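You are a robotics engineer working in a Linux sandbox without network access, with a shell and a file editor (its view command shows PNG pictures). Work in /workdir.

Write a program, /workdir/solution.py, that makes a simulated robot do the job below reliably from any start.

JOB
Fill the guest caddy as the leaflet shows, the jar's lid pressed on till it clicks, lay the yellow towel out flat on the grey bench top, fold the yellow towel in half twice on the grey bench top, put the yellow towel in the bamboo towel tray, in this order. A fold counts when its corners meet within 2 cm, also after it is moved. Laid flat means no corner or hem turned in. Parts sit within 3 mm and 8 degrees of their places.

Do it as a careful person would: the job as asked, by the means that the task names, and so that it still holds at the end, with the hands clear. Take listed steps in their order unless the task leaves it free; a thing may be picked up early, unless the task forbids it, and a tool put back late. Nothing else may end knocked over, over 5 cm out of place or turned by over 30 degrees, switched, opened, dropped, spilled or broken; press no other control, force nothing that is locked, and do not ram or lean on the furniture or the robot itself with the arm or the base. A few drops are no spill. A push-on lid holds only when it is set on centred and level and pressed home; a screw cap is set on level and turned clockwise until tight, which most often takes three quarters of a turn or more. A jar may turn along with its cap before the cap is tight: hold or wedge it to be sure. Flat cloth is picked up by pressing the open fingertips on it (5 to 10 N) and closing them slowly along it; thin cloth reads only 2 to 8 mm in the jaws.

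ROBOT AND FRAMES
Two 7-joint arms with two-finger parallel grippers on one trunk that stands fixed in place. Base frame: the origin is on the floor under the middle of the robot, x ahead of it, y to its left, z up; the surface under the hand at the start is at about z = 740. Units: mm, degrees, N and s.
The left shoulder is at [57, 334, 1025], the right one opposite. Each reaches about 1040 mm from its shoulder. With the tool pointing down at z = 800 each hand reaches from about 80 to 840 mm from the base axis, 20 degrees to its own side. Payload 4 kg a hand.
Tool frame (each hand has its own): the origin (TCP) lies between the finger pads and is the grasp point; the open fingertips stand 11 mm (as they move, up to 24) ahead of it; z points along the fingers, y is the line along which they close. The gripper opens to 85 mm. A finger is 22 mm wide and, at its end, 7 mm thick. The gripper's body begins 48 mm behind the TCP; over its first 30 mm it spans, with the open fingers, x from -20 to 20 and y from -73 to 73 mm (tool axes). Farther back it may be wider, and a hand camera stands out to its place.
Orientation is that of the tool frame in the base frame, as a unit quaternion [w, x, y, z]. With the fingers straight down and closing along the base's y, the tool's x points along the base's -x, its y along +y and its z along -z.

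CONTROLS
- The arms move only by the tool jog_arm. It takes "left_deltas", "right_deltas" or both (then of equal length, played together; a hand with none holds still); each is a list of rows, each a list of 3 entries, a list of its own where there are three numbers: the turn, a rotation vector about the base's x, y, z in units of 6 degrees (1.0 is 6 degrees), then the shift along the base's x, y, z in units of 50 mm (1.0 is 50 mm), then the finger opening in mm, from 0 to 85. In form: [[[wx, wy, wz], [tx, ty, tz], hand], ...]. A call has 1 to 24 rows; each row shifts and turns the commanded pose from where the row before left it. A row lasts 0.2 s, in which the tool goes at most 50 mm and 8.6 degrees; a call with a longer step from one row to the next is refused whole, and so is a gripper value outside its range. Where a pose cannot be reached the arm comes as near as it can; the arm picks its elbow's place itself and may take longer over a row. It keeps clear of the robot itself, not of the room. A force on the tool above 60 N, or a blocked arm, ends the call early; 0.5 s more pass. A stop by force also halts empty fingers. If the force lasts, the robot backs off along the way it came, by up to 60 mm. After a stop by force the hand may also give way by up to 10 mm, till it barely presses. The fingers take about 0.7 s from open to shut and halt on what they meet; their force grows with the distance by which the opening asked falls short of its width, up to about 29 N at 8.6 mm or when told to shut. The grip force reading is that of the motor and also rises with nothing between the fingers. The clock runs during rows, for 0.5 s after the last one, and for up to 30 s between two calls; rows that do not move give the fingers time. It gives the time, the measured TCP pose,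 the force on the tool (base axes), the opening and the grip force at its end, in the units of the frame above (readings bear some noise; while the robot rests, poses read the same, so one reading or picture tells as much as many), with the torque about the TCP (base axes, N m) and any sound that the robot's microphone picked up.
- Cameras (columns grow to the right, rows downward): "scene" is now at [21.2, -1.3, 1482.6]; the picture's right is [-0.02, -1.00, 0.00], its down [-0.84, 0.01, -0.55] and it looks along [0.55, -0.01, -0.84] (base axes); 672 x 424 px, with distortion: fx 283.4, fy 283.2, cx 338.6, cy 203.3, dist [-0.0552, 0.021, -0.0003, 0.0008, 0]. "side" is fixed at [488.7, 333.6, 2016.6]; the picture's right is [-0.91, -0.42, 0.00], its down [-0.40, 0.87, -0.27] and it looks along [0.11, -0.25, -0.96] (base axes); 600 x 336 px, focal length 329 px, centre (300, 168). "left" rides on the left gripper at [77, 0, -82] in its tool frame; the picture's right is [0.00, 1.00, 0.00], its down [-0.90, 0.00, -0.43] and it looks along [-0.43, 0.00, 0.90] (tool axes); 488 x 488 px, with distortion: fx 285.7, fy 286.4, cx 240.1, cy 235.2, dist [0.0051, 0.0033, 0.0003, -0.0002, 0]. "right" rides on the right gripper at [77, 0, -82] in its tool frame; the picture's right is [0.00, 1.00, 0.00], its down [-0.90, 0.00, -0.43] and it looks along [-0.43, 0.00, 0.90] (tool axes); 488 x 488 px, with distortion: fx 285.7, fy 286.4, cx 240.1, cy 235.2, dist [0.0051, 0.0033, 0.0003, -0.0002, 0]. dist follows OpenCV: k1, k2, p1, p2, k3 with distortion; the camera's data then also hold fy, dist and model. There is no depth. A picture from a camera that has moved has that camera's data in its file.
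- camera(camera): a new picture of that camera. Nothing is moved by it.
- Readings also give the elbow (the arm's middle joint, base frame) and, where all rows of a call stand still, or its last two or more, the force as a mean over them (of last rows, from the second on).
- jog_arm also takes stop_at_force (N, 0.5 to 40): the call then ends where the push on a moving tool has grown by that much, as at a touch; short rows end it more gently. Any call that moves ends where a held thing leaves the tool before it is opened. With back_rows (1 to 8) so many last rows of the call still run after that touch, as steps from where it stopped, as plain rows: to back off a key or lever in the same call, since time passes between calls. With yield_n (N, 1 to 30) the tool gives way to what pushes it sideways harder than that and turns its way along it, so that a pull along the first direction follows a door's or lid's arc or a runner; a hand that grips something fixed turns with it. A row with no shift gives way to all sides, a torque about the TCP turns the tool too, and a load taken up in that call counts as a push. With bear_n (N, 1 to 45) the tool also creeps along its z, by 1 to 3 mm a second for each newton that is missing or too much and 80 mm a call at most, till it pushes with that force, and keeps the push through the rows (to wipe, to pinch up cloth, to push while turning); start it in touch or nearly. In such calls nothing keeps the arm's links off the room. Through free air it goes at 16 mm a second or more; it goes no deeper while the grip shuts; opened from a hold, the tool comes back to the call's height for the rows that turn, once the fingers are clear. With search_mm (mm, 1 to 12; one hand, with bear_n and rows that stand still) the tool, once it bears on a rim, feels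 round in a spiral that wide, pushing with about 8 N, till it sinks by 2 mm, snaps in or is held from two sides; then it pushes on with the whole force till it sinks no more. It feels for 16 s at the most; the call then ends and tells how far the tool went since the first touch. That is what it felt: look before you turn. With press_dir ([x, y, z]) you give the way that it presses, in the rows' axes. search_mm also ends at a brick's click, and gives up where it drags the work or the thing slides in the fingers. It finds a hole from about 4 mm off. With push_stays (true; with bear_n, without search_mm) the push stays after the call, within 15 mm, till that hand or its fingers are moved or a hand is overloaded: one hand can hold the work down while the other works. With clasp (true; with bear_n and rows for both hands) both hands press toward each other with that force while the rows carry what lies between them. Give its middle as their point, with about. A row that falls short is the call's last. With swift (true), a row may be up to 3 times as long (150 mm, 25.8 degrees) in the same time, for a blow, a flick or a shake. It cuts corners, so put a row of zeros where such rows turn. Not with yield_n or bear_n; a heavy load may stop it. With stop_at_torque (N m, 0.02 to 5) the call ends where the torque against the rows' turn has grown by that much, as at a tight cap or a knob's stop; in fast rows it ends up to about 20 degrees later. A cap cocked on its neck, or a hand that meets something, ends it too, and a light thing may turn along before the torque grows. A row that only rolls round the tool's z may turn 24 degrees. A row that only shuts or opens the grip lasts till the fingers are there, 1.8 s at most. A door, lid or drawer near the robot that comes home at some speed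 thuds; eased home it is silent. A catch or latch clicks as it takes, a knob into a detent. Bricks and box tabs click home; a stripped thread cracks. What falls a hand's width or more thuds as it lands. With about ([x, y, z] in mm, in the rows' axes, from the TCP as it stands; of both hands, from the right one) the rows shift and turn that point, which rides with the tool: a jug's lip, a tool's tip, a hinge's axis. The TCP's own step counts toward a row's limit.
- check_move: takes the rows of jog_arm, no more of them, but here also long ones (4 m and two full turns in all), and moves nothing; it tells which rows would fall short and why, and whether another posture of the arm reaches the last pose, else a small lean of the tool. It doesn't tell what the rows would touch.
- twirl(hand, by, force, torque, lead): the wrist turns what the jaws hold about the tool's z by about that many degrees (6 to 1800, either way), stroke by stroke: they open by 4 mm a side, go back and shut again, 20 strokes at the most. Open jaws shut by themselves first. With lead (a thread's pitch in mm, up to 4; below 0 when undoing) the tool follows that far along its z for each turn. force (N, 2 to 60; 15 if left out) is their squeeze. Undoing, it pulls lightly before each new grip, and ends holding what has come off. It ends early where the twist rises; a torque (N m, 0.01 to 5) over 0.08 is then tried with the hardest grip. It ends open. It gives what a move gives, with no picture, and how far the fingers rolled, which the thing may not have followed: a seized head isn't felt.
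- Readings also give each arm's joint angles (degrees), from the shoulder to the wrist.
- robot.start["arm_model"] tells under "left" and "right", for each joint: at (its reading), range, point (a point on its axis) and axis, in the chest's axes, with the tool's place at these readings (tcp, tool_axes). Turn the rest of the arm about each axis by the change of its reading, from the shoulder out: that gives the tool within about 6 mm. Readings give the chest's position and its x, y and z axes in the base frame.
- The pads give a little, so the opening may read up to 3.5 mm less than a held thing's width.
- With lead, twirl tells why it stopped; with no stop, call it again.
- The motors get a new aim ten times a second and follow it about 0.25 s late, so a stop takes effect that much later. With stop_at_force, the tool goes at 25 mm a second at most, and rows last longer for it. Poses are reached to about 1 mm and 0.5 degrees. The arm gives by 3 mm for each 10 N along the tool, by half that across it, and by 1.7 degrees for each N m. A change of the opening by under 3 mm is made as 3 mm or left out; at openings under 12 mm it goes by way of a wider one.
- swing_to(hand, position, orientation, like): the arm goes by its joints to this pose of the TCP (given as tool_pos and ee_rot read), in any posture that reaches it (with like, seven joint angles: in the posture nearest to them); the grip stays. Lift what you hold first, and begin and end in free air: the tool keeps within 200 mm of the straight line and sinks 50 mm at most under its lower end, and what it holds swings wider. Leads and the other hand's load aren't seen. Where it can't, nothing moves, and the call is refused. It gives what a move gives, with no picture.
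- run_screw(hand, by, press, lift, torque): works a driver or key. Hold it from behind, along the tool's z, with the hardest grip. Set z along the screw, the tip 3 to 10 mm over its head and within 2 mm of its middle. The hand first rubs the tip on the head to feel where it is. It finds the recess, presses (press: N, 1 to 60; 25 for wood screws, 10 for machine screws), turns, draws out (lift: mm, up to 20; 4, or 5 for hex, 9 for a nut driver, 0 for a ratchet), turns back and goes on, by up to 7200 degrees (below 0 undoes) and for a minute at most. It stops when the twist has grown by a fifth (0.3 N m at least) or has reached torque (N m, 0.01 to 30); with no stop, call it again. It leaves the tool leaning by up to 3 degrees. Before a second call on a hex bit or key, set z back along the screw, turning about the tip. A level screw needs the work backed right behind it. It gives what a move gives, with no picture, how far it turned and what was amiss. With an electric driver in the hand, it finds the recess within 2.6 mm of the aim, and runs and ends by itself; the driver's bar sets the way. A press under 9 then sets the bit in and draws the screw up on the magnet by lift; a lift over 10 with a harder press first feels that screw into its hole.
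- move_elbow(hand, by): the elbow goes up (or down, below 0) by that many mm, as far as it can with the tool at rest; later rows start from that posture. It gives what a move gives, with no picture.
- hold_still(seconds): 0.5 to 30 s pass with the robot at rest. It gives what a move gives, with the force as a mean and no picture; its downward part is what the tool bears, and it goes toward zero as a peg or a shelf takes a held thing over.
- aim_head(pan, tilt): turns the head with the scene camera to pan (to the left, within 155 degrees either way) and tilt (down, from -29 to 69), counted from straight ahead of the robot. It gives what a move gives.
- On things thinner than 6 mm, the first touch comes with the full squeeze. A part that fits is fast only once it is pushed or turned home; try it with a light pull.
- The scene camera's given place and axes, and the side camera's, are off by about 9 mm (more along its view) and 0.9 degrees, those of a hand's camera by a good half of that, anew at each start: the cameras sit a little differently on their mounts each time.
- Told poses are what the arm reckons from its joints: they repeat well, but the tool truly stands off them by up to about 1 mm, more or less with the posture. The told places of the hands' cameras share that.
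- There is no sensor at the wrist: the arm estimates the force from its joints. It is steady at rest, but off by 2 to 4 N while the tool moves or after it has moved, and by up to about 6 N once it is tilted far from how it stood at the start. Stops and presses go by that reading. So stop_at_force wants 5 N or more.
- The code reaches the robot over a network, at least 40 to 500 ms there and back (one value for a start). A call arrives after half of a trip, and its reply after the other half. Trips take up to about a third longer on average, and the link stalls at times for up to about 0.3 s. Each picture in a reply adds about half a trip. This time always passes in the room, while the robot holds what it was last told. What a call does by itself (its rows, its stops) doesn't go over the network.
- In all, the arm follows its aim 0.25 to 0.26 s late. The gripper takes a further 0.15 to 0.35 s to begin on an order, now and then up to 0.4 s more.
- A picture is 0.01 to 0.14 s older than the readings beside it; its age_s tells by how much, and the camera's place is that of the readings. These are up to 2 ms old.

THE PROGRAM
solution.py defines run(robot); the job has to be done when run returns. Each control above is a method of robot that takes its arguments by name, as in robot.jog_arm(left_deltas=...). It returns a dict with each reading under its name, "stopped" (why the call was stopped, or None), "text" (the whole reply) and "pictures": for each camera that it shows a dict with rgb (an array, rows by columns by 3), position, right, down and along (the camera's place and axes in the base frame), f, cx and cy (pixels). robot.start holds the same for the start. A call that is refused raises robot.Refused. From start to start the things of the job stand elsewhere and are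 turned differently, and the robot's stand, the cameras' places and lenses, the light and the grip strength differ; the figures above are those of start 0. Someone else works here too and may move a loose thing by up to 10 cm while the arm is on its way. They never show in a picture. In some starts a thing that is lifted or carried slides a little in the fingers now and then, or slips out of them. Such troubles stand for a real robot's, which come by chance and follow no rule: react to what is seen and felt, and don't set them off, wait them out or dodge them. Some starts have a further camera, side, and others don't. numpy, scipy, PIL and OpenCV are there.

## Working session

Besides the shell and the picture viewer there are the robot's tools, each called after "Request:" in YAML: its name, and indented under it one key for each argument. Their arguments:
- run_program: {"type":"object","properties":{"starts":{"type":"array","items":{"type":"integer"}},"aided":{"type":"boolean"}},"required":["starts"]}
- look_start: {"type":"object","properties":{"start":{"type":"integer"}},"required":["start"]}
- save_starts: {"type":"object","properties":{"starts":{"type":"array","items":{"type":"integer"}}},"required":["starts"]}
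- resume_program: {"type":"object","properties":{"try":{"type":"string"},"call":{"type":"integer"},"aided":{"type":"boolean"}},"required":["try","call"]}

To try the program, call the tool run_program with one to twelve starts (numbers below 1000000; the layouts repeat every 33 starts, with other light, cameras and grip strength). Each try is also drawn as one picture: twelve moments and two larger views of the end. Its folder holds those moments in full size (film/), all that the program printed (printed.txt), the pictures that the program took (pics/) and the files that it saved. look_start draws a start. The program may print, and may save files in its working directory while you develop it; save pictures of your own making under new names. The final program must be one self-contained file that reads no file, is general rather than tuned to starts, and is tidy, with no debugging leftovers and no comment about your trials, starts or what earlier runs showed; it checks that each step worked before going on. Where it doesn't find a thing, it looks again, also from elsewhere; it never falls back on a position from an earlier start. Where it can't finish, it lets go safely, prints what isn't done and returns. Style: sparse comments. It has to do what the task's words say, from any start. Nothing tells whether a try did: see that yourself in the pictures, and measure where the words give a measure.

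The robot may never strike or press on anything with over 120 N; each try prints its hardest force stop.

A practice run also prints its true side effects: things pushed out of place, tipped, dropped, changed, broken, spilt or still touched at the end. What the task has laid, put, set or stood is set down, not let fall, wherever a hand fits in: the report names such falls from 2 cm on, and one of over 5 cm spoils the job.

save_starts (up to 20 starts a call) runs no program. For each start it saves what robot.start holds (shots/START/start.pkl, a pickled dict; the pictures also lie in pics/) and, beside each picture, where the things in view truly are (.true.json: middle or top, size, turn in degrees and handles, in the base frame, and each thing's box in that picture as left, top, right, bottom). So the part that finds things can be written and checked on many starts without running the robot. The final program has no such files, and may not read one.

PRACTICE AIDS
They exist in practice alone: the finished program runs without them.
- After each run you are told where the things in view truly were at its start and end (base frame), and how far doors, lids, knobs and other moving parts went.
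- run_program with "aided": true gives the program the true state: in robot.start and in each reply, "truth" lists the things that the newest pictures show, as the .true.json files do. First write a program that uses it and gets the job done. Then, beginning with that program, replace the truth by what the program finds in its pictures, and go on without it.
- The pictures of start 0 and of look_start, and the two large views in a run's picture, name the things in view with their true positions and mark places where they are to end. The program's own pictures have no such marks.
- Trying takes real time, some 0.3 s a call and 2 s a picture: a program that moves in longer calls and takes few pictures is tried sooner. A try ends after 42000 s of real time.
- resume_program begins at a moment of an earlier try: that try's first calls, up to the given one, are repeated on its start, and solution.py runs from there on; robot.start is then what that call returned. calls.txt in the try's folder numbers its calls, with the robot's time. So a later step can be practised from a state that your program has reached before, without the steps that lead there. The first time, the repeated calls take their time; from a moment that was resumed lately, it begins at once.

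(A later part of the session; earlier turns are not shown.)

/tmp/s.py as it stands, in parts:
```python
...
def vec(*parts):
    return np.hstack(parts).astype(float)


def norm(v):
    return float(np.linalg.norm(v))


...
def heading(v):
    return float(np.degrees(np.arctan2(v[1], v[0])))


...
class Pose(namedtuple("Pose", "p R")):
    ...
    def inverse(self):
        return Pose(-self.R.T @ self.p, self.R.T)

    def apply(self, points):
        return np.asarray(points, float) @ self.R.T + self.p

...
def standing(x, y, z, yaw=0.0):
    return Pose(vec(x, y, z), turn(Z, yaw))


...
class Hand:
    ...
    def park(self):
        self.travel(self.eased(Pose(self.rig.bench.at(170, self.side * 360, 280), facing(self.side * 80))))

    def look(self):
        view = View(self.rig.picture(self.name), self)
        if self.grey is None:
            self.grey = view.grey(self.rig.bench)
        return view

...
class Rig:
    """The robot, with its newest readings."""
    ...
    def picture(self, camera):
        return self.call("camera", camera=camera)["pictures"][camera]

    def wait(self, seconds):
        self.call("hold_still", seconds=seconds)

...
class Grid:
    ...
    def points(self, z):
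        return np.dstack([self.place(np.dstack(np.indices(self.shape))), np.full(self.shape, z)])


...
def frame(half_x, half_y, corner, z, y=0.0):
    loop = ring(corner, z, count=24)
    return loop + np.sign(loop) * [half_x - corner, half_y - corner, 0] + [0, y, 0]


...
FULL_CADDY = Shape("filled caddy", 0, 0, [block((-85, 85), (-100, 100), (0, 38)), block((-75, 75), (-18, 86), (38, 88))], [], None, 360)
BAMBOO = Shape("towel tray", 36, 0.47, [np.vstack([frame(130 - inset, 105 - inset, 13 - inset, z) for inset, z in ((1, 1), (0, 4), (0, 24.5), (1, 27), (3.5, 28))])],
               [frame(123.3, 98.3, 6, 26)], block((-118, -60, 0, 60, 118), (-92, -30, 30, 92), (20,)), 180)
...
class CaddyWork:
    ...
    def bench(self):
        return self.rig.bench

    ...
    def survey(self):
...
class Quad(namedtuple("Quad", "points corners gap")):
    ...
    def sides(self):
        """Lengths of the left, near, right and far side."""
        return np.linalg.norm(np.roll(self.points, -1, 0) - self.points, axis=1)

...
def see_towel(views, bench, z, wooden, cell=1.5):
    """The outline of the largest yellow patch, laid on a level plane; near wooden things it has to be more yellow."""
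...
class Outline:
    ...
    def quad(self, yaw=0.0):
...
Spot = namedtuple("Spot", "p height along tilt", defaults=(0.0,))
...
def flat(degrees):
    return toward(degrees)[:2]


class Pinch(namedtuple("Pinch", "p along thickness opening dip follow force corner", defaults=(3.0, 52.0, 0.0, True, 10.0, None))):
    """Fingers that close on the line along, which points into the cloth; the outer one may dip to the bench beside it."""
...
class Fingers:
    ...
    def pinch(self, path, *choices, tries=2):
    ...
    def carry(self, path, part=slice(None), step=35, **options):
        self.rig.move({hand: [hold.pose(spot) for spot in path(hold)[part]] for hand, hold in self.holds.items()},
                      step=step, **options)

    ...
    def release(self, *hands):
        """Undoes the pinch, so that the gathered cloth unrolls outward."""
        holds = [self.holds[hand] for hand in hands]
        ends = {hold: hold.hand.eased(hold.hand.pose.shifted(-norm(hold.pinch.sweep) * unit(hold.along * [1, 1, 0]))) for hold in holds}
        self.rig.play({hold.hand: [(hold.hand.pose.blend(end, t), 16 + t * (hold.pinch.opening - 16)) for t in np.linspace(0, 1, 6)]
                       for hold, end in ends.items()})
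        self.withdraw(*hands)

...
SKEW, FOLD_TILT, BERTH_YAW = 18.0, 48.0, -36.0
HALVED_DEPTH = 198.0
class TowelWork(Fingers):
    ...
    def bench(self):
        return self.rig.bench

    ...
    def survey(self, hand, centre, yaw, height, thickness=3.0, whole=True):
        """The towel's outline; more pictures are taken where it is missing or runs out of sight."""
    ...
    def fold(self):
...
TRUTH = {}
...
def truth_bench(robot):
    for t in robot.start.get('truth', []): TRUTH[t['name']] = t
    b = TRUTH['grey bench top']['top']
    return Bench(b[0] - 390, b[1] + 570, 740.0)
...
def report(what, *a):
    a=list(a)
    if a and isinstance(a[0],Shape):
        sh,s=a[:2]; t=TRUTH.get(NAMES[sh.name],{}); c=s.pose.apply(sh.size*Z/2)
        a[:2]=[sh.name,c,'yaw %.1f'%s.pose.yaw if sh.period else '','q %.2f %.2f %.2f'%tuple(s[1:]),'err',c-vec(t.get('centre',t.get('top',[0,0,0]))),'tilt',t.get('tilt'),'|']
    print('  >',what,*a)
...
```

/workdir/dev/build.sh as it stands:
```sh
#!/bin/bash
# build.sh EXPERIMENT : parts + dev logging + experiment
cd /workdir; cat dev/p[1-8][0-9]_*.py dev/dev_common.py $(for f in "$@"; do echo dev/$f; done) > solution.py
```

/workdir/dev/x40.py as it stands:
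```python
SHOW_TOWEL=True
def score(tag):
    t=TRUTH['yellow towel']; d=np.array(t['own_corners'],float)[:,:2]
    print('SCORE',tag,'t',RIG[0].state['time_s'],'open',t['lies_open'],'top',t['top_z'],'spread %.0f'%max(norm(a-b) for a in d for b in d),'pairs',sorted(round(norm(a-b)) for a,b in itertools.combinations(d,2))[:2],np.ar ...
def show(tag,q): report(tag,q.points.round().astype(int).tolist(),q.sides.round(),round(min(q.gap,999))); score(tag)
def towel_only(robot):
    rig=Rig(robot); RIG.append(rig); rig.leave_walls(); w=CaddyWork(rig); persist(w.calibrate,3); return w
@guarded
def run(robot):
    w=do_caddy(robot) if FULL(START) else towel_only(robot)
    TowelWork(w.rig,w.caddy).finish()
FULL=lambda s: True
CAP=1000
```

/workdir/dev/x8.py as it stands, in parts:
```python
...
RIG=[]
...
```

```bash
cd /workdir; ls runs | sed 's/_start/:/' | awk -F: '{a[$1]=a[$1]" "$2} END{for(k in a) print k":"a[k]}' | sort | cut -c1-70 | tr '\n' ';'; echo; for f in dev/x1[0-9].py dev/x2[0-5].py; do echo "== $f $(wc -l < $f) $(date -r $f +%d-%H:%M) $(grep -h '^def \|^#' $f | tr '\n' ' ' | cut -c1-200)"; done; cat dev/p20_vision.py
```

```text
003: 0;004: 0;005: 0;006: 0;007: 0 1 2;008: 0 1 10 11 2 3 4 5 6 7 8 9;009: 11;010: 11;011: 11;012: 11;013: 11;014: 11;015: 11;016: 11;017: 33 34 35 36 37 38 39 40 41 42 49 63;018: 11;019: 11;020: 11;021: 11;022: 11;023: 11;024: 11;025: 11;026: 11;027: 11;028: 11;029: 11;030: 11;031: 11;032: 12 13 14 16 17 2 20 24 25 30 31 32;033: 11;034: 11;035: 11;036: 11;037: 11;038: 11;039: 11;040: 11;041: 11;042: 11;043: 11;044: 11;045: 11;046: 11;047: 67 69 71 78 80 82 83 87 90 94 96 98;048: 102 106 111 115 116 118 120 123 127 129 131 99;049: 132 133 134 135 137 139 144 148 149 156 162 164;
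== dev/x10.py 31 30-01:20 def corners(): return np.array(TRUTH['yellow towel']['own_corners'],float)[:,:2] def fold(w,P,goals,tops): def run(robot): 
== dev/x11.py 17 30-01:51 def corners(): return np.array(TRUTH['yellow towel']['own_corners'],float)[:,:2] def run(robot): 
== dev/x12.py 48 30-02:00 def corners(): return np.array(TRUTH['yellow towel']['own_corners'],float)[:,:2] def fold(w,P,goals,tops,back,brush=True): def transfer(w,c,g,P,fin): def run(robot): 
== dev/x13.py 41 30-02:31 def corners(): return np.array(TRUTH['yellow towel']['own_corners'],float)[:,:2] def fold(w,P,goals,tops,back,brush=True): def transfer(w,c,g,P,fin): def run(robot): 
== dev/x14.py 20 30-02:45 def corners(): return np.array(TRUTH['yellow towel']['own_corners'],float)[:,:2] def run(robot): 
== dev/x15.py 18 30-03:20 def score(tag): def run(robot): 
== dev/x16.py 8 30-10:17 def run(robot): 
== dev/x17.py 15 30-10:06 def run(robot): 
== dev/x18.py 5 30-11:16 def run(robot): 
== dev/x19.py 8 30-11:45 def run(robot): 
== dev/x20.py 5 30-12:18 def run(robot): 
== dev/x21.py 19 30-12:26 def run(robot): 
== dev/x22.py 5 30-12:44 def run(robot): 
== dev/x23.py 9 30-12:54 def run(robot): 
== dev/x24.py 22 30-13:13 def run(robot): 
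== dev/x25.py 10 30-13:26 def run(robot): 


# ---------------------------------------------------------------- pictures

def block(x, y, z):
    return np.array(list(itertools.product(x, y, z)), float)


def gripper_blocks(opening, knuckle_width=20):
    """Corners of convex parts that enclose the gripper, in the tool frame."""
    half, tip = opening / 2, tip_ahead(opening)
    parts = [block((-21, 21), (-45, 45), (-80, -46)), block((-38, 38), (-45, 45), (-150, -80))]
    for s in (-1, 1):
        knuckle = block((-knuckle_width, knuckle_width), (s * half, s * (half + 27)), (tip - 52, tip - 40))
        parts.append(np.vstack([block((-11, 11), (s * half, s * (half + 8)), (tip,)),
                                block((-11, 11), (s * half, s * (half + 14)), (tip - 40,))]))
        parts.append(np.vstack([knuckle, block((-20, 20), (s * 10, s * (62 + half / 4)), (-80,))]))
    return parts


class View:
    """A picture and the geometry of its camera."""

    def __init__(self, picture, hand=None):
        self.rgb = picture["rgb"].astype(np.float32)
        self.told = Pose(vec(picture["position"]),
                         orthonormal(np.array([picture["right"], picture["down"], picture["along"]]).T))
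        self.focal = vec(picture["f"], picture.get("fy", picture["f"]))
        self.centre = vec(picture["cx"], picture["cy"])
        self.dist = vec(picture.get("dist", np.zeros(5)))
        self.hand = hand
        self.free = np.ones(self.rgb.shape[:2], np.uint8)
        if hand:
            self.tool = hand.pose
            for part in gripper_blocks(hand.opening):
                self.hide(self.tool.apply(part), 14)

    def camera(self, mount=None):
        if self.hand is None:
            return self.told
        mount = self.hand.mount if mount is None else mount
        return self.told @ Pose(mount[:3], turn(mount[3:], 1))

    def project(self, points, mount=None):
        eye = self.camera(mount)
        local = (np.asarray(points, float) - eye.p) @ eye.R
        x, y = np.moveaxis(np.clip(local[..., :2] / np.maximum(local[..., 2:], 5), -2.5, 2.5), -1, 0)
        k1, k2, p1, p2, _ = self.dist
        r = x * x + y * y
        gain = 1 + k1 * r + k2 * r * r
        bent = [x * gain + 2 * p1 * x * y + p2 * (r + 2 * x * x), y * gain + p1 * (r + 2 * y * y) + 2 * p2 * x * y]
        return np.stack(bent, -1) * self.focal + self.centre

    def locate(self, pixels, z):
        """Where the rays through the pixels meet a level plane."""
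        eye = self.camera()
        flat = cv2.undistortPoints((np.reshape(pixels, (-1, 1, 2)) - self.centre) / self.focal, np.eye(3), self.dist)
        rays = np.c_[flat[:, 0], np.ones(len(flat))] @ eye.R.T
        return eye.p + rays * ((z - eye.p[2]) / np.minimum(rays[:, 2:], -1e-3))

    def hide(self, points, margin=2):
        hull = cv2.convexHull(self.project(points).round().astype(np.int32))
        cv2.fillPoly(self.free, [hull], 0)
        cv2.polylines(self.free, [hull], True, 0, margin)

    def read(self, image, pixels, how=cv2.INTER_LINEAR):
        pixels = np.asarray(pixels, np.float32)
        if not pixels.size:
            return np.zeros(pixels.shape[:-1] + image.shape[2:])
        return cv2.remap(image, pixels.reshape(len(pixels), -1, 2), None, how).reshape(pixels.shape[:-1] + image.shape[2:])

    def shows(self, pixels):
        inside = ((pixels > 3) & (pixels < np.array(self.free.shape[::-1]) - 4)).all(-1)
        return inside & (self.read(self.free, pixels, cv2.INTER_NEAREST) > 0)

    def grey(self, bench):
        """The colour in which this picture shows the bench top."""
        grid = Grid(bench.front + 30, bench.front + 580, bench.right + 30, bench.left - 30, 10)
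        pixels = self.project(grid.points(bench.z))
        colours = self.read(self.rgb, pixels)[self.shows(pixels)]
        dull = colours[(np.ptp(colours, axis=1) < 0.25 * colours.max(1)) & (colours.max(1) > 50)]
        return np.median(dull if len(dull) > 20 else self.rgb.reshape(-1, 3), axis=0) + 1

    def chroma(self):
        """Hue and saturation as a point in the plane, with the bench's grey at its origin."""
        hue, saturation, _ = cv2.split(cv2.cvtColor(cv2.blur(self.rgb, (3, 3)) / self.hand.grey, cv2.COLOR_RGB2HSV))
        return np.dstack(cv2.polarToCart(saturation, hue, angleInDegrees=True))

    def edge_distances(self):
        """For each of 8 directions, how many pixels away the nearest edge runs that way."""
        smooth = cv2.GaussianBlur(self.rgb, (0, 0), 0.8)
        dx, dy = cv2.Sobel(smooth, -1, 1, 0), cv2.Sobel(smooth, -1, 0, 1)
        channel = (dx ** 2 + dy ** 2).argmax(2)[..., None]
        dx, dy = (np.take_along_axis(d, channel, 2)[..., 0] for d in (dx, dy))
        edges = cv2.Canny(dx.astype(np.int16), dy.astype(np.int16), 12, 24, L2gradient=True) > 0
        direction = np.degrees(np.arctan2(dy, dx)) + 90
        return np.array([cv2.distanceTransform((~edges | (np.abs(wrap(direction - 22.5 * i, 180)) > 24)).astype(np.uint8),
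                                               cv2.DIST_L2, 3) for i in range(8)])

    def edge_match(self, pixels, tangents, slack):
        """How well edges run through the pixels, give or take slack times the tangents' length."""
        direction = np.round(np.arctan2(tangents[..., 1], tangents[..., 0]) * 8 / np.pi).astype(int) % 8
        column, row = np.moveaxis(np.clip(pixels + 0.5, 0, np.array(self.free.shape[::-1]) - 1).astype(int), -1, 0)
        tolerance = 1 + 0.7 * slack * np.median(np.linalg.norm(tangents[0], axis=-1))
        return 1 / (1 + (self.edge_distances[direction, row, column] / tolerance) ** 2)

    def trace(self, pose, contour, mount=None):
        """A contour's pixels and normals, and which of them are in sight."""
        pixels = self.project(pose.apply(contour[:, :3]), mount)
        normals = (self.project(pose.apply(contour[:, :3] + contour[:, 3:]), mount) - pixels) @ [[0, -1], [1, 0]]
        return pixels, normals / (np.linalg.norm(normals, axis=1, keepdims=True) + 1e-9), self.shows(pixels[None])[0]

    def nearest_edges(self, pixels, normals, reach):
        """The strongest edge within reach along each normal, and whether there is one."""
        steps = np.arange(-reach - 0.75, reach + 0.76, 0.25)
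        probes = pixels[:, None] + steps[:, None] * normals[:, None]
        profile = sum(self.read(self.rgb, probes + side * normals[:, None, ::-1] * [1, -1], cv2.INTER_CUBIC) for side in (-1, 0, 1))
        slope = np.linalg.norm(profile[:, 4:] - profile[:, :-4], axis=2) / 3
        before, here, after = slope[:, :-2], slope[:, 1:-1], slope[:, 2:]
        peaks = here * ((here >= before) & (here >= after)) / (1 + (steps[3:-3] / reach) ** 2)
        at = np.arange(len(pixels)), peaks.argmax(1)
        between = 0.125 * (before[at] - after[at]) / np.minimum(before[at] - 2 * here[at] + after[at], -1e-6)
        return pixels + normals * (steps[3:-3][at[1]] + between)[:, None], peaks[at] > 3

    def plan(self, grid, z):
        """The picture laid out on a level plane, and where it is valid."""
        pixels = self.project(grid.points(z))
        return self.read(self.rgb, pixels), self.shows(pixels)


class Grid:
    """Cells of a plan view; rows run along x and columns along y."""

    def __init__(self, x0, x1, y0, y1, cell):
        self.origin, self.cell = vec(x0, y0), cell
        self.shape = int((x1 - x0) / cell) + 1, int((y1 - y0) / cell) + 1

    def place(self, cells):
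        return self.origin + np.asarray(cells, float) * self.cell

    def points(self, z):
        return np.dstack([self.place(np.dstack(np.indices(self.shape))), np.full(self.shape, z)])
```

```bash
cd /workdir; cat dev/x25.py dev/xl.py dev/fake40.py dev/mockall.sh; sed -n 1,200p dev/mock.py | head -90; cat dev/pick.py
```

```text
@guarded
def run(robot):
    rig,w,L,R=setup(robot)
    fold1t(w,np.array([[685,-21],[687,-315],[289,-322],[288,-27.]])); rig.picture('right'); score('fold1')
    d=corners() if not MOCK else np.array([[333,-25],[333,-320]])[[0,1,1,0]]
    if max(norm(d[0]-d[3]),norm(d[1]-d[2]))>22: return
    L.park()
    u=unit(d[1]-d[0]); l=(d[0]+d[3])/2; l=l+u*min((d[0]-l)@u,(d[3]-l)@u)
    fold2f(w,l,(d[1]+d[2])/2,198); L.park()
    transfer(w)
SHOW_TOWEL=True
MOCK='V' in os.environ
x,y=X[:2],Y[:2]
def corners(): return np.array([[336,-300],[330,-321],[324,-321],[327,-329.]]) if MOCK else np.array(TRUTH['yellow towel']['own_corners'],float)[:,:2]
def score(tag):
    t=TRUTH['yellow towel']; d=np.array(t['own_corners'],float)
    print('SCORE',tag,'open',t['lies_open'],'top',t['top_z'],'spread %.0f'%max(norm((a-b)[:2]) for a in d for b in d),d.astype(int).tolist())
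def setup(robot):
    rig=Rig(robot); b=rig.bench=truth_bench(robot)
    c=TRUTH['walnut guest caddy']; w=TowelWork(rig,standing(*c['centre'][:2],740,c['yaw'])); w.lane=b.middle-165
    w.tray=standing(*b.at(420,-440))
    return rig,w,rig.left,rig.right
def slide(w,hand,a,b,along,turned=0,thick=22,opening=60):
    path=lambda hold:[Spot(a+t*(b-a),thick-8,along+t*turned) for t in (.33,.67,1)]
    w.reach(path,{hand:Pinch(a,along,thick,opening,0,False)})
    hand.stay(6,bear_n=7,**PRESS); h=hand.pose.p[2]-w.holds[hand].down.p[2]+thick+2
    path=lambda hold:[Spot(a+t*(b-a),h,along+t*turned) for t in (.33,.67,1)]
    w.carry(path,step=12,bear_n=5,**PRESS); w.withdraw(hand)
def fold1(w,c,tilt=30):
    rig=w.rig; L,R=rig.hands
    l,r=(c[0]+c[3])/2,(c[1]+c[2])/2; u=unit(r-l); yaw=heading(u)+90
    P={L:Pinch(l+12*u,yaw,3,56,0,False),R:Pinch(r-12*u,yaw,3,56,0,False)}; half=norm(r-l)/2-13
    def at(st): return lambda hold:[Spot(w.at(55+a,hold.hand.side*half),h,0,t) for a,h,t in st]
    lay=at([(10,225,tilt),(10,190,tilt),(28,160,tilt),(125,68,tilt),(205,12,tilt),(245,8,tilt),(265,20,tilt),(285,60,tilt)])
    path=lambda hold:[Spot(hold.pinch.p,70,yaw),Spot(hold.pinch.p,205,yaw)]+lay(hold)
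    w.pinch(path,P); w.carry(path,slice(3),step=30); rig.wait(1); w.carry(path,slice(3,7),step=20); rig.picture('right')
    w.carry(path,slice(7,8),step=15); rig.picture('right')
    rig.play({h:[(h.pose,24)] for h in P}); w.carry(path,slice(8,10),step=15); rig.picture('right')
    for h in P: h.grip=0
    w.carry(at([(215,60,0),(215,22,0)]),step=20)
    w.carry(at([(240,14,0),(262,9,0),(280,9,0),(285,50,0)]),step=8); rig.picture('right')
    w.withdraw(L,R)
def fold2(w,l,r,depth,T=50,back=64,shut=0):
    """l, r: near corners of the halved towel"""
    rig=w.rig; L,R=rig.hands; u=unit(r-l); along=heading(u); v=flat(along+90)
    P={R:Pinch(l+26*u+15*v,along,6,68,5),L:Pinch(l+26*u+(depth-24)*v,along,6,68,5)}
    goals={R:r+15*v,L:r+(depth-24)*v}; tops={R:22,L:32}; tilt={R:T,L:0}
    def at(st): return lambda hold:[Spot(goals[hold.hand]+a*u,tops[hold.hand]+h,along,t*tilt[hold.hand]) for a,h,t in st]
    def path(hold):
        start=hold.pinch.p+30*u; run=at([(-back,0,0)])(hold)[0].p-start; n=norm(run)+20
        return [Spot(start+t*run,tops[hold.hand]+6+lift*n,along,k*tilt[hold.hand]) for t,lift,k in ((0.04,0.08,0),(0.38,0.37,0.4),(0.6,0.37,0.8),(0.92,0.1,1),(1,0,1),(1,0,0))]
    w.pinch(path,P); rig.picture('right'); w.carry(path,slice(3),step=25); w.carry(path,slice(3,5),step=20); rig.picture('right')
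    w.carry(path,slice(5,6),step=20); rig.picture('right')
    rig.play({h:[(h.pose.shifted(-vec(u,0)*(g/2-4)),g) for g in (20,32,44,56,56,56,56,56)] for h in P}); rig.picture('right')
    rig.move({h:[h.pose.shifted(vec(8*u,45))] for h in P},step=12); rig.picture('right')
    w.withdraw(L,R); rig.picture('right'); score('fold2')
def profile(w,p,hand=None):
    hand=hand or w.left
    R=facing(0,15); pose=Pose(vec(p,750)+[-130,0,115]-R@CAMERA_AT,R)
    hand.travel(pose,grip=85); w.rig.picture(hand.name)
def fold2b(w,l,r,depth,part=5/9,tilt=0,low=24,start=-295,insets=(17,165)):
    rig=w.rig; L,R=rig.hands; u=unit(l-r); along=heading(u); v=flat(along-90)
    apex=l+part*(r-l); base=apex+u*(start-apex[1])
    pinches=[Pinch(apex+i*v,along,6,64,follow=False) for i in insets]
    def at(st): return lambda hold:[Spot(hold.pinch.p-apex+base+a*u,h,along,t) for a,h,t in st]
    path=lambda hold:[Spot(hold.pinch.p,80,along),Spot(hold.pinch.p,170,along)]+at([(0,180,0),(0,155,tilt),(18,125,tilt),(100,45,tilt),(135,low,tilt),(200,low,tilt)])(hold)
    w.pinch(path,dict(zip((L,R),pinches)),dict(zip((R,L),pinches))); rig.picture('right')
    w.carry(path,slice(3),step=25); rig.wait(1); rig.picture('right')
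    w.carry(path,slice(3,7),step=18); rig.picture('right')
    w.carry(path,slice(7,8),step=15); rig.picture('right')
    U=vec(u,0)
    rig.play({h:[(h.pose.shifted(-U*(g/2-5)+Z*k),g) for g,k in ((18,0),(26,0),(34,2),(44,6),(56,10),(56,10),(56,10))] for h in (L,R)}); rig.picture('right')
    w.withdraw(L,R); rig.picture('right'); score('fold2')
    R.park(); profile(w,base+130*u-17*v)
def brush(w,r,u,insets,stations):
    rig=w.rig; L,R=rig.hands; along=heading(u); v=flat(along+90)
    def at(st): return lambda hold:[Spot(r+insets[hold.hand]*v-a*u,h,along) for a,h in st]
    w.reach(at(stations),{h:Pinch(r+i*v-stations[0][0]*u,along,stations[0][1]+6,0) for h,i in insets.items()})
    w.carry(at(stations),slice(3),step=9); rig.picture('right')
    w.carry(at(stations),slice(3,5),step=9); rig.picture('right')
    w.carry(at(stations),slice(5,None),step=9); rig.picture('right')
    w.withdraw(*insets)
def fold2c(w,l,r,depth,top=(80,178),far=24):
    rig=w.rig; L,R=rig.hands; u=unit(r-l); along=heading(u); v=flat(along+90); U=vec(u,0)
    insets={R:15,L:depth-far}
    P={h:Pinch(l+26*u+i*v,along,6,68,5) for h,i in insets.items()}
    goal=[r-10*u]; more={R:0,L:8}
    def at(st,side=0): return lambda hold:[Spot(goal[0]+(insets[hold.hand]+side)*v-a*u,h+more[hold.hand],along) for a,h in st]
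    up=at([(218,35),(150,115),top,(140,112),(115,88)])
    down=lambda hold:at([(78,45),(66,22)],5)(hold)
    path=lambda hold:up(hold)+down(hold)+at([(-30,30)])(hold)
    w.pinch(path,P); rig.picture('right'); w.carry(up,slice(3),step=20); rig.wait(0.5); rig.picture('right')
    w.carry(up,slice(3,5),step=20); rig.picture('right')
    if not MOCK: d=corners(); goal[0]=(d[1]+d[2])/2
    w.carry(down,step=15); rig.picture('right')
    rig.play({h:[(h.pose.shifted(-U*(g/2-4)),g) for g in (20,32,44,56,62,62)] for h in P}); rig.picture('right')
    more[L]=0
    # the rear finger is 31 behind the tips; tips are 5 shorter when open
    b=at([(a-34,h-5) for a,h in ((112,28),(84,27),(64,42),(46,48),(24,38),(4,30),(-4,70))],5)
    w.carry(b,slice(3),step=9); rig.picture('right'); w.carry(b,slice(3,None),step=9); rig.picture('right')
    w.withdraw(L,R); rig.picture('right'); score('fold2')
def fold2d(w,l,r,depth,far=30,T1=25,T2=45,shut=15,off=25,hang=True):
    rig=w.rig; L,R=rig.hands; u=unit(r-l); along=heading(u); v=flat(along+90); U=vec(u,0)
    insets={R:15,L:depth-far}
    P={h:Pinch(l+26*u+i*v,along,6,68,5,shut=shut if h is R else 0) for h,i in insets.items()}
    goal=[r-off*u]; more={R:0,L:8}; k={R:1,L:0}
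    def at(st,side=0): return lambda hold:[Spot(goal[0]+(insets[hold.hand]+side)*v-a*u,h+more[hold.hand],along,t*k[hold.hand]) for a,h,t in st]
    up=at([(205,35,0),(130,120,0),(50,215,T1),(10,255,T1),(10,232,T1),(40,212,T1),(70,184,T1),(140,112,T1),(115,88,T1)])
    down=lambda hold:at([(80,45,T2),(68,20,T2)],5)(hold)
    path=lambda hold:up(hold)+down(hold)
    w.pinch(path,P); rig.picture('right'); w.carry(up,slice(4),step=20); rig.wait(1); rig.picture('right')
    w.carry(up,slice(4,7),step=12); rig.picture('right')
    w.carry(up,slice(7,9),step=15); rig.picture('right')
    if not MOCK: d=corners(); goal[0]=(d[1]+d[2])/2
    w.carry(down,step=15); rig.picture('right')
    rig.play({h:[(h.pose.shifted(-w.holds[h].along*(g/2-6)),g) for g in (24,36,48,60,70,70,70,70)] for h in P}); rig.picture('right')
    rig.move({h:[h.pose.shifted(-h.pose.R[:,2]*45+U*10)] for h in P},step=8); rig.picture('right')
    w.withdraw(L,R); rig.picture('right'); score('fold2')
def fold1s(w,c,tilt=30,psi=15):
    rig=w.rig; L,R=rig.hands
    l,r=(c[0]+c[3])/2,(c[1]+c[2])/2; u=unit(r-l); yaw=heading(u)+90
    P={L:Pinch(l+15*u,yaw-psi,3,56,0,False),R:Pinch(r-15*u,yaw-psi,3,56,0,False)}; half=norm(r-l)/2-16
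    def at(st): return lambda hold:[Spot(w.at(55+a,hold.hand.side*half),h,0,t) for a,h,t in st]
    lay=at([(10,225,tilt),(10,190,tilt),(28,160,tilt),(125,68,tilt),(205,12,tilt),(245,8,tilt),(265,20,tilt),(285,60,tilt)])
    path=lambda hold:[Spot(hold.pinch.p,70,yaw),Spot(hold.pinch.p,205,yaw)]+lay(hold)
    w.pinch(path,P); rig.picture('right'); w.carry(path,slice(3),step=30); rig.wait(1); rig.picture('right'); w.carry(path,slice(3,7),step=20)
    w.carry(path,slice(7,8),step=15); rig.picture('right')
    rig.play({h:[(h.pose,24)] for h in P}); w.carry(path,slice(8,10),step=15); rig.picture('right')
    for h in P: h.grip=0
    w.carry(at([(215,60,0),(215,22,0)]),step=20)
    w.carry(at([(240,14,0),(262,9,0),(280,9,0),(285,50,0)]),step=8)
    w.withdraw(L,R)
def fold2e(w,l,r,depth,far=30,T=50,opening=78):
    """l: the bottom leaf's near left corner; r: middle of the near right ones"""
    rig=w.rig; L,R=rig.hands; u=unit(r-l); along=heading(u); v=flat(along+90); U=vec(u,0)
    insets={R:15,L:depth-far}
    P={h:Pinch(l+(opening/2-7)*u+i*v,along,6,opening,5) for h,i in insets.items()}
    goal=[r-10*u]; more={R:0,L:8}; k={R:1,L:0}
    def at(st,side=0): return lambda hold:[Spot(goal[0]+(insets[hold.hand]+side)*v-a*u,h+more[hold.hand],along,t*k[hold.hand]) for a,h,t in st]
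    up=at([(212,35,0),(160,95,T*.4),(120,92,T*.8)])
    down=lambda hold:at([(78,45,T),(66,20,T)],3)(hold)
    path=lambda hold:up(hold)+down(hold)
    w.pinch(path,P); rig.picture('right'); w.carry(up,step=20); rig.picture('right')
    if not MOCK: d=corners(); goal[0]=(d[1]+d[2])/2
    w.carry(down,step=15); rig.picture('right')
    rig.play({h:[(h.pose.shifted(-w.holds[h].along*(g/2-6)),g) for g in (24,36,48,60,70,70,70,70)] for h in P}); rig.picture('right')
    rig.move({h:[h.pose.shifted(-h.pose.R[:,2]*45+U*10)] for h in P},step=8); rig.picture('right')
    w.withdraw(L,R); rig.picture('right'); score('fold2')
def fold1t(w,c,psi=15):
    rig=w.rig; L,R=rig.hands
    l,r=(c[0]+c[3])/2,(c[1]+c[2])/2; u=unit(r-l); yaw=heading(u)+90
    P={L:Pinch(l+15*u,yaw-psi,3,56,0,False),R:Pinch(r-15*u,yaw-psi,3,56,0,False)}; half=norm(r-l)/2-13
    def at(st): return lambda hold:[Spot(w.at(65+a,hold.hand.side*half),h,0,t) for a,h,t in st]
    lay=at([(10,205,65),(10,175,65),(70,160,65),(110,140,65),(150,85,50),(212,14,35),(232,22,35),(252,60,35)])
    path=lambda hold:[Spot(hold.pinch.p,70,yaw),Spot(hold.pinch.p,205,yaw)]+lay(hold)
    w.pinch(path,P); w.carry(path,slice(3),step=30); rig.wait(1); rig.picture('right'); w.carry(path,slice(3,8),step=16); rig.picture('right')
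    rig.play({h:[(h.pose,24)] for h in P}); w.carry(path,slice(8,10),step=15); rig.picture('right')
    w.withdraw(L,R)
def fold2f(w,l,r,depth,far=30,T=50,opening=78,back=62):
    rig=w.rig; L,R=rig.hands; u=unit(r-l); along=heading(u); v=flat(along+90); U=vec(u,0)
    insets={R:15,L:depth-far}
    P={h:Pinch(l+(opening/2-7)*u+i*v,along,6,opening,5) for h,i in insets.items()}
    goal=[r-10*u]; more={R:0,L:8}; k={R:1,L:0}
    def at(st,side=0): return lambda hold:[Spot(goal[0]+(insets[hold.hand]+side)*v-a*u,h+more[hold.hand],along,t*k[hold.hand]) for a,h,t in st]
    up=at([(212,35,0),(160,95,T*.4),(120,92,T*.8)])
    down=lambda hold:at([(back+12,45,T),(back,20,T)],3)(hold)
    path=lambda hold:up(hold)+down(hold)
    w.pinch(path,P); rig.picture('right'); w.carry(up,step=20); rig.picture('right')
    if not MOCK: d=corners(); goal[0]=(d[1]+d[2])/2
    w.carry(down,step=15); rig.picture('right')
    rig.play({h:[(h.pose.shifted(-w.holds[h].along*(g/2-6)+Z*max(0,w.holds[h].along[2]*(g-12))),g) for g in (24,36,48,60,70,70,70,70)] for h in P}); rig.picture('right')
    rig.move({h:[h.eased(h.pose.shifted(U*45+Z*32)),h.eased(h.pose.shifted(U*70+Z*45))] for h in P},step=8); rig.picture('right')
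    w.withdraw(L,R); rig.picture('right'); score('fold2')
def transfer(w,yy=-450):
    rig=w.rig; L,R=rig.hands
    q=w.survey(R,corners().mean(0)+[100,70],-70,230,12).quad() if not MOCK else Quad(np.array([[530,-165],[325,-165],[325,-320],[530,-320.]]),0,0); print(q.points.tolist())
    a=q.points.mean(0)-10*flat(q.yaw)
    slide(w,R,a,vec(350,yy-4),q.yaw,-q.yaw,thick=16)
    q=w.survey(R,vec(370,-450),-30,230,12).quad() if not MOCK else Quad(np.array([[470,-373],[265,-373],[265,-527],[470,-527.]]),0,0); score('slid'); print(q.points.tolist())
    edge=(q.points[0]+q.points[3])/2
    P=Pinch(edge-25*x,180,12,66,11)
    path=lambda hold:[Spot(p,h,180) for p,h in ((edge-50*x,48),(vec(460,yy),100),(vec(533,yy),115),(vec(588,yy),112),(vec(633,yy),78),(vec(672,yy),48),(vec(690,yy),30))]
    w.pinch(path,{R:P})
    w.carry(path,slice(3),step=15); w.carry(path,slice(3,7),step=12); rig.picture('right')
    w.release(R)
    w.glance(R,vec(610,-450),-40,240); score('tray')
def _true(sh):
    t=TRUTH[NAMES[sh.name]]; return standing(*t['centre'][:2],t['foot_top_z'][0],t['yaw'] if sh.period else 0)
LYING={int(k):v for k,v in [a.split(':') for a in os.environ.get('LY','').split()]}
def search(sh,views,rest,centre=None,*a,**k):
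    if centre is not None and sh is not CADDY: return Sighting(rest.shifted(centre*[1,1,0]),1,1,1)
    if sh.size[2]>40 and os.environ.get('LY2'):
        r=np.random.default_rng(START+int(sh.hue)); b=RIG[0].bench
        return Sighting(standing(*b.at(r.uniform(120,260),r.uniform(150,480))[:2],0,r.uniform(0,360))@Pose(vec(-sh.size[2]/2,0,740+sh.size[0]),turn(Y,90)),1,1,1) if sh.name==os.environ['LY2'] else Sighting(_true(sh),1,1,1)
    return Sighting(_true(sh),1,1,1)
def fit(sh,pose,*a,**k): return Sighting(pose,1,1,1)
def find_bench(*v):
    b=TRUTH['grey bench top']['top']; return Bench(b[0]-390,b[1]+570,740.)
_sg=Hand.set_grip
def _set(h,o):
    _sg(h,o)
    if o==0: h.rig.state['left_opening']=W[0]
Hand.set_grip=_set
CaddyWork.holding=lambda s,g: True
CaddyWork.clicked=lambda s: s.hand.pose.p[2]<830 or getattr(s,'_c',0) 
_pl=CaddyWork.press_lid
def _pl2(s): s._c=0; CaddyWork.clicked=lambda s: True; _pl(s)
CaddyWork.press_lid=_pl2
_plan=CaddyWork.choose; W=[0]
def _p(s,part):
    t=_plan(s,part); W[0]=t.grip.width; return t
CaddyWork.choose=_p
SHOW_TOWEL=False
_n=[0]; B=[]
def _poly(pts):
    pts=np.array(pts,float); rim=np.vstack([np.linspace(a,b,200)[:-1] for a,b in zip(pts,np.roll(pts,-1,0))]); return Outline(rim,np.zeros(len(rim)))
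_s8=search
def search(shape,views,*a,**k): return Sighting(standing(*views[0].hand.rig.bench.at(420,-440)),1,1,1) if shape is BAMBOO else _s8(shape,views,*a,**k)
def fit(shape,pose,*a,**k): return Sighting(pose,1,1,1)
def _survey(w,hand,centre,yaw,height,thickness=3,whole=True):
    w.glance(hand,centre,yaw,height); i=_n[0]; _n[0]+=1; at=w.at
    rect=lambda x0,x1,y0,y1:_poly([at(x1,y1),at(x0,y1),at(x0,y0),at(x1,y0)])
    if i==0:
        c=vec(TRUTH['yellow towel']['own_corners'][2][:2]); return _poly([c,c+100*flat(15),c+[220,120],c+[150,200],c+[60,190],c+100*flat(105)])
    if i==1:
        A=w.holds[w.right].place; h=heading(centre-A); t=A+455*flat(h); return _poly([A,t+110*flat(h-135),t,t+110*flat(h+135)])
    if i==2: return _poly([at(70,235),at(70,-255),at(305,235-176)])
    if i==3: return rect(110,490,-147,147)
    if i==4: return rect(35,415,-147,147) 
    if i==5: return _poly([at(532,110),at(495,147),at(140,147),at(140,-147),at(532,-147)])
    if i==6: return rect(35,427,-147,147) if START%2 else rect(140,532,-147,147)
    P=standing(*w.bench.at(135,-125),BERTH_YAW); rr=lambda x0,x1,y0,y1:_poly(P.apply([(x1,y1,0),(x0,y1,0),(x0,y0,0),(x1,y0,0)])[:,:2])
    if i==7: return rr(0,200,-153,153)
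    if i==8: return rr(0,205,-10,150)
    x,y=w.tray.apply([-270*(i==9),0,0])[:2]-at(0,0)
    return rect(x-102,x+102,y-80,y+80)
TowelWork.survey=_survey
#!/bin/bash
# mockall.sh FAKE [starts] : plans of all layouts with the kinematic mock
cd /workdir; cat solution.py dev/$1 > /tmp/s.py; shift
one(){ V=0 N=$1 python3 dev/mock.py $1 /tmp/s.py > /tmp/mock_$1.txt 2>&1; }; export -f one
echo ${@:-$(seq 0 32)} | tr ' ' '\n' | OMP_NUM_THREADS=1 xargs -P2 -I{} bash -c 'one {}'
import pickle,json,glob,sys,time
class Mock:
    class Refused(Exception): pass
    def __init__(s,i,ns):
        s.ns=ns; s.start=pickle.load(open(f'/workdir/shots/{i}/start.pkl','rb')); T={}
        for f in glob.glob(f'/workdir/shots/{i}/pics/*.true.json'):
            for t in json.load(open(f))['things']: T[t['name']]=t
        s.start['truth']=list(T.values()); np=ns['np']
        s.st={k:v for k,v in s.start.items() if k not in('arm_model','pictures')}
        s.ch={h:ns['Chain'](s.start['arm_model'][h],np.array(s.start['chest position'])) for h in('left','right')}
        s.q={h:np.array(s.start['arm_model'][h]['at']) for h in s.ch}
    def rep(s):
        for h in s.ch:
            p=s.ch[h].forward(s.q[h])[0]; x,y,z,w=s.ns['Rotation'].from_matrix(p.R).as_quat()
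            s.st.update({h+'_tool_pos':list(p.p),h+'_ee_rot':[w,x,y,z],h+'_joint angles':list(s.q[h])})
        s.st['text']=''; return dict(s.st,pictures={})
    def jog_arm(s,**k):
        np=s.ns['np']
        for h in s.ch:
            rows=k.get(h+'_deltas')
            if not rows: continue
            assert len(rows)<=24
            p=s.ch[h].forward(s.q[h])[0]; worst=99
            for w,t,g in rows:
                k3=3 if k.get('swift') else 1; assert np.linalg.norm(w)*6<=8.6*k3 and np.linalg.norm(t)<=1.0001*k3
                p=s.ns['Pose'](p.p+50*np.array(t),s.ns['turn'](w,6)@p.R)
                s.q[h],e=s.ch[h].settle(s.q[h],p,10); worst=min(worst,s.ch[h].margin(s.q[h]) if e<3 else -99)
            if worst<3: print('   !!!!! LIMIT',h,worst)
            s.st[h+'_opening']=max(g,3.5)
        gap=s.ns['apart'](*[s.ch[h].body(s.q[h]) for h in s.ch])
        if gap<25: print('   !!!!! ARMS',round(gap))
        return s.rep()
    def swing_to(s,hand,position,orientation,like):
        s.q[hand]=s.ns['np'].array(like); return s.rep()
    def hold_still(s,seconds): return s.rep()
    def camera(s,camera): return {'pictures':{camera:s.start['pictures'][camera]},'stopped':None,'text':''}
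if __name__=='__main__':
    ns={}; exec(compile(open(sys.argv[2] if len(sys.argv)>2 else '/workdir/solution.py').read(),'solution.py','exec'),ns)
    t=time.time(); ns['run'](Mock(int(sys.argv[1]),ns)); print(time.time()-t)
import cv2,numpy as np,glob,re,sys
# pick.py RUN cols size x0,y0,w  start:#n ... : chosen pictures by log number
def pic(d,n):
    log=open(d+'/log.txt').read().split('\n'); cams=[l for l in log if re.match(r'#\d+ camera',l)]
    fs=[f for f in sorted(glob.glob(d+'/pics/*.png')) if not f.split('/')[-1].startswith('000')][-len(cams):]
    return next((f,l) for f,l in zip(fs,cams) if l.startswith(f'#{n} '))
if __name__=='__main__':
    run,cols,sz=sys.argv[1],int(sys.argv[2]),int(sys.argv[3]); x,y,w=map(int,sys.argv[4].split(',')); ims=[]
    for a in sys.argv[5:]:
        s,ns=a.split(':')
        for n in ns.split(','):
            f,l=pic(f'/workdir/runs/{run}_start{s}',n); im=cv2.imread(f)
            im=im[60:400,230:570] if 'scene' in f else im[y:y+w,x:x+w]
            im=cv2.resize(im,(sz,sz),interpolation=cv2.INTER_CUBIC); cv2.putText(im,f'{s} #{n}',(3,12),0,.45,(0,0,255)); ims.append(im)
            print(s,n,re.sub(r"[',()]","",l.split(' ',3)[3]).replace('] [','|'))
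    while len(ims)%cols: ims.append(ims[0]*0)
    cv2.imwrite('/workdir/v/a.png',np.vstack([np.hstack(ims[i:i+cols]) for i in range(0,len(ims),cols)]))
```

```bash
cd /workdir; cat > dev/x42.py <<'EOF'
MOCK='V' in os.environ
class V: e=0; final=14; press=0; under2=True; sag=0; tilt=0; truth=False; pics=False
def own(): return np.array(TRUTH['yellow towel']['own_corners'],float)[:,:2]
def frame_of(left,right,z): return standing(*(left+right)/2,z,heading(left-right)-90)
def snap(w):
    if V.pics: w.rig.picture('right'); w.rig.picture('left')
def sight_corner(w,hand,expected,z):
    view=hand.look()
    if MOCK: return expected
    o=see_towel([view],w.bench,z,[w.tray.apply(BAMBOO.points),w.caddy.apply(FULL_CADDY.points)])
    cs=[c for c in (o.corners if o else []) if norm(c.p-expected)<60]
    c=min(cs,key=lambda c:norm(c.p-expected),default=None); t=min(own(),key=lambda p:norm(p-expected))
    report('corner',hand.name,c and (c.p,round(c.angle),round(c.inward)),'true',t,'expected',expected)
    return c.p if c else expected
def fold_under(w,pinches,home,berth,length,width,e,thick):
    rig=w.rig; z=w.bench.z
    local={h:home.inverse().apply(vec(p.p,z)+p.sweep)[:2] for h,p in pinches.items()}
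    depth=np.mean([l[0] for l in local.values()]); free,half=length-depth,length/2; top=free-half
    def at(frame,st): return lambda hold:[Spot(frame.apply([a+local[hold.hand][0]-depth,local[hold.hand][1],0])[:2],h,frame.yaw,t) for a,h,t in st]
    lift=at(home,[(depth,70,0),(depth+30,0.55*free,0)])
    lay=at(berth,[(-55,free+50,0),(-30,free,0),(half*1.38,top-14,0),(half+25,top-10,20)])
    arc=[(half-(top-V.sag*np.sin(np.radians(2*a)))*np.cos(np.radians(a)),(top-V.sag*np.sin(np.radians(2*a)))*np.sin(np.radians(a))+thick,t) for a,t in ((75,10),(55,V.tilt),(35,V.tilt))]+[(depth+2,V.final+thick+12,V.tilt),(depth,V.final+thick,V.tilt)]
    w.pinch(lambda hold:lift(hold)+lay(hold)+at(berth,arc)(hold),pinches)
    w.carry(lambda hold:lift(hold)+lay(hold),slice(3),step=30); rig.wait(1)
    w.carry(lay,slice(1,3),step=20); w.carry(lay,slice(3,None),step=20)
    seen={h:sight_corner(w,h,berth.apply([0,np.sign(l[1])*width/2,0])[:2],z+thick) for h,l in local.items()}
    a,b=sorted(seen,key=lambda h:-local[h][1]); goal=frame_of(seen[a],seen[b],z)
    report('goal',berth.inverse().apply(goal.p),round(goal.yaw-berth.yaw,1),round(norm(seen[a]-seen[b])))
    phi=-0.7*e/half; goal=goal@standing(0,e,0,np.degrees(phi))
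    w.carry(at(goal,arc),slice(2),step=15); snap(w)
    w.carry(at(goal,arc),slice(2,None),step=10); snap(w)
    w.release(*pinches)
    return goal
def halve(w,quad):
    berth=standing(*w.bench.at(135,-125),BERTH_YAW); home=frame_of(*quad.points[1:3],w.bench.z)
    pinches={h:Pinch(quad.points[i]+31*flat(home.yaw)-11*h.side*flat(home.yaw+90),home.yaw) for h,i in ((w.left,1),(w.right,2))}
    goal=fold_under(w,pinches,home,berth,quad.sides[::2].mean(),quad.sides[3],V.e,3)
    snap(w); w.left.park()
    return w.survey(w.right,goal.apply([95,0,0])[:2],BERTH_YAW-90,330,7).quad(goal.yaw)
_quarter=TowelWork.quarter
def quarter(w,quad,width):
    if not V.under2: return _quarter(w,quad,width)
    end,start=quad.points[1:3]; along=heading(end-start); ahead,behind=flat(along),flat(along-90)
    home=standing(*start+HALVED_DEPTH/2*behind,w.bench.z,along); berth=home@standing(75,0,0)
    pinches={h:Pinch(start+32*ahead+i*behind,along,6,78,5) for h,i in ((w.left,15),(w.right,HALVED_DEPTH-30))}
    goal=fold_under(w,pinches,home,berth,width,HALVED_DEPTH,0,9)
    snap(w); w.left.park()
    return w.survey(w.right,goal.apply([75,0,0])[:2],quad.yaw-50,230,12).quad(quad.yaw)
TowelWork.halve,TowelWork.quarter=halve,quarter
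def setup(robot):
    rig=Rig(robot); RIG.append(rig); b=rig.bench=truth_bench(robot)
    c=TRUTH['walnut guest caddy']; w=TowelWork(rig,standing(*c['centre'][:2],740,c['yaw'])); w.lane=b.middle-165
    w.tray=standing(*b.at(420,-440))
    return w
EOF
cat > dev/x43.py <<'EOF'
V.pics=True
@guarded
def run(robot):
    w=setup(robot); w.fold()
CAP=1e9
EOF
dev/build.sh x8.py x40.py x42.py; dev/mockall.sh fake40.py 7 16 17 32; grep -h 'LIMIT\|ARMS\|Error\|Trouble' /tmp/mock_{7,16,17,32}.txt | cut -c1-150 | sort | uniq -c; for n in 7 16 17 32; do grep 'plan' /tmp/mock_$n.txt | tail -4 | cut -c1-150; done
```

```text
  > plan 8.1 [('right', -90, 16, 52.0, array([ 276. , -309.1])), ('left', 90, -30, 52.0, array([276. , -37.1]))]
  > plan 3.6 [('right', -90, 0, 78, array([ 409.8, -331.6])), ('left', -90, 16, 78, array([ 286. , -241.7]))]
  > plan 2.0 [('right', -90, 0, 72, array([ 469.1, -138.6]))]
  > plan 0.0 [('right', 90, 0, 66, array([ 437., -450.]))]
  > plan 1.8 [('right', -90, 0, 52.0, array([ 431. , -395.4])), ('left', 90, 0, 52.0, array([ 431. , -123.4]))]
  > plan 3.9 [('right', 90, 0, 78, array([ 459.8, -431.6])), ('left', -90, 0, 78, array([ 336. , -341.7]))]
  > plan 1.3 [('right', -90, 0, 72, array([ 519.1, -238.6]))]
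  > plan 0.0 [('right', 90, 0, 66, array([ 487., -550.]))]
  > plan 6.5 [('right', -90, 0, 52.0, array([ 276. , -399.2])), ('left', 90, 0, 52.0, array([ 276. , -127.2]))]
  > plan 4.4 [('right', 90, 0, 78, array([ 409.8, -431.6])), ('left', -90, 0, 78, array([ 286. , -341.7]))]
  > plan 0.3 [('right', -90, 0, 72, array([ 469.1, -238.6]))]
  > plan 0.0 [('right', 90, 0, 66, array([ 437., -550.]))]
  > plan 4.3 [('right', -90, 0, 52.0, array([ 381. , -207.9])), ('left', -90, 0, 52.0, array([381. ,  64.1]))]
  > plan 2.4 [('right', -90, -16, 78, array([ 409.8, -231.6])), ('left', -90, 0, 78, array([ 286. , -141.7]))]
  > plan 0.6 [('right', -90, 0, 72, array([469.1, -38.6]))]
  > plan 0.0 [('right', 90, 0, 66, array([ 437., -350.]))]
```

```bash
cd /workdir; dev/build.sh x8.py x40.py x42.py x43.py
```

```text
(no output)
```

Request:
resume_program:
  try: "018_start11"
  call: 58
  aided: true

```text
start 11: the program ran to its end; ended at 256 s after 54 calls; force stops 0; side effects: none; picture: runs/050_start11/film.png
truly, at the start (base frame, mm): walnut guest caddy middle [614.0, 190.0, 753.0], turned -112.0 degrees; green shampoo bottle middle [730.0, 430.0, 786.0], turned -86.0 degrees; yellow conditioner bottle middle [723.0, 519.0, 786.0], turned -86.0 degrees; blue shower gel bottle middle [733.0, 385.0, 786.0], turned -86.0 degrees; pink body milk bottle middle [727.0, 475.0, 786.0], turned -86.0 degrees; cotton pad jar middle [655.0, 494.0, 769.0], turned -86.0 degrees; white tumbler middle [662.0, 399.0, 785.0], turned -86.0 degrees; guest soap dish middle [523.0, 472.0, 754.0], turned -86.0 degrees; lavender soap bar middle [588.0, 484.0, 758.0], turned -86.0 degrees; wooden jar lid middle [592.0, 394.0, 754.0], turned -86.0 degrees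; yellow towel middle [622.0, -98.0, 762.0], its own corners [[636.0, 6.0, 743.0], [538.0, -87.0, 754.0], [489.0, -192.0, 744.0], [680.0, -18.0, 766.0]], 25% lying open; grey bench top top [600.0, -10.0, 740.0], turned -90.0 degrees; bamboo towel tray top [630.0, -450.0, 746.0], turned -90.0 degrees; cream toiletries tray middle [624.0, 442.0, 746.0], turned -86.0 degrees
truly, at the end (base frame, mm): walnut guest caddy middle [614.0, 190.0, 753.0], turned -112.0 degrees; green shampoo bottle middle [730.0, 430.0, 786.0], turned -86.0 degrees; yellow conditioner bottle middle [723.0, 519.0, 786.0], turned -86.0 degrees; blue shower gel bottle middle [733.0, 385.0, 786.0], turned -86.0 degrees; pink body milk bottle middle [727.0, 475.0, 786.0], turned -86.0 degrees; cotton pad jar middle [655.0, 494.0, 769.0], turned -86.0 degrees; white tumbler middle [662.0, 399.0, 785.0], turned -86.0 degrees; guest soap dish middle [523.0, 472.0, 754.0], turned -86.0 degrees; lavender soap bar middle [588.0, 484.0, 758.0], turned -86.0 degrees; wooden jar lid middle [592.0, 394.0, 754.0], turned -86.0 degrees; yellow towel middle [452.0, -193.0, 758.0], its own corners [[307.0, -215.0, 743.0], [328.0, -182.0, 749.0], [511.0, -120.0, 743.0], [425.0, -226.0, 743.0]], 29% lying open; grey bench top top [600.0, -10.0, 740.0], turned -90.0 degrees; bamboo towel tray top [630.0, -450.0, 746.0], turned -90.0 degrees; cream toiletries tray middle [624.0, 442.0, 746.0], turned -86.0 degrees; bamboo towel tray middle [630.0, -450.0, 754.0], turned -90.0 degrees
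```

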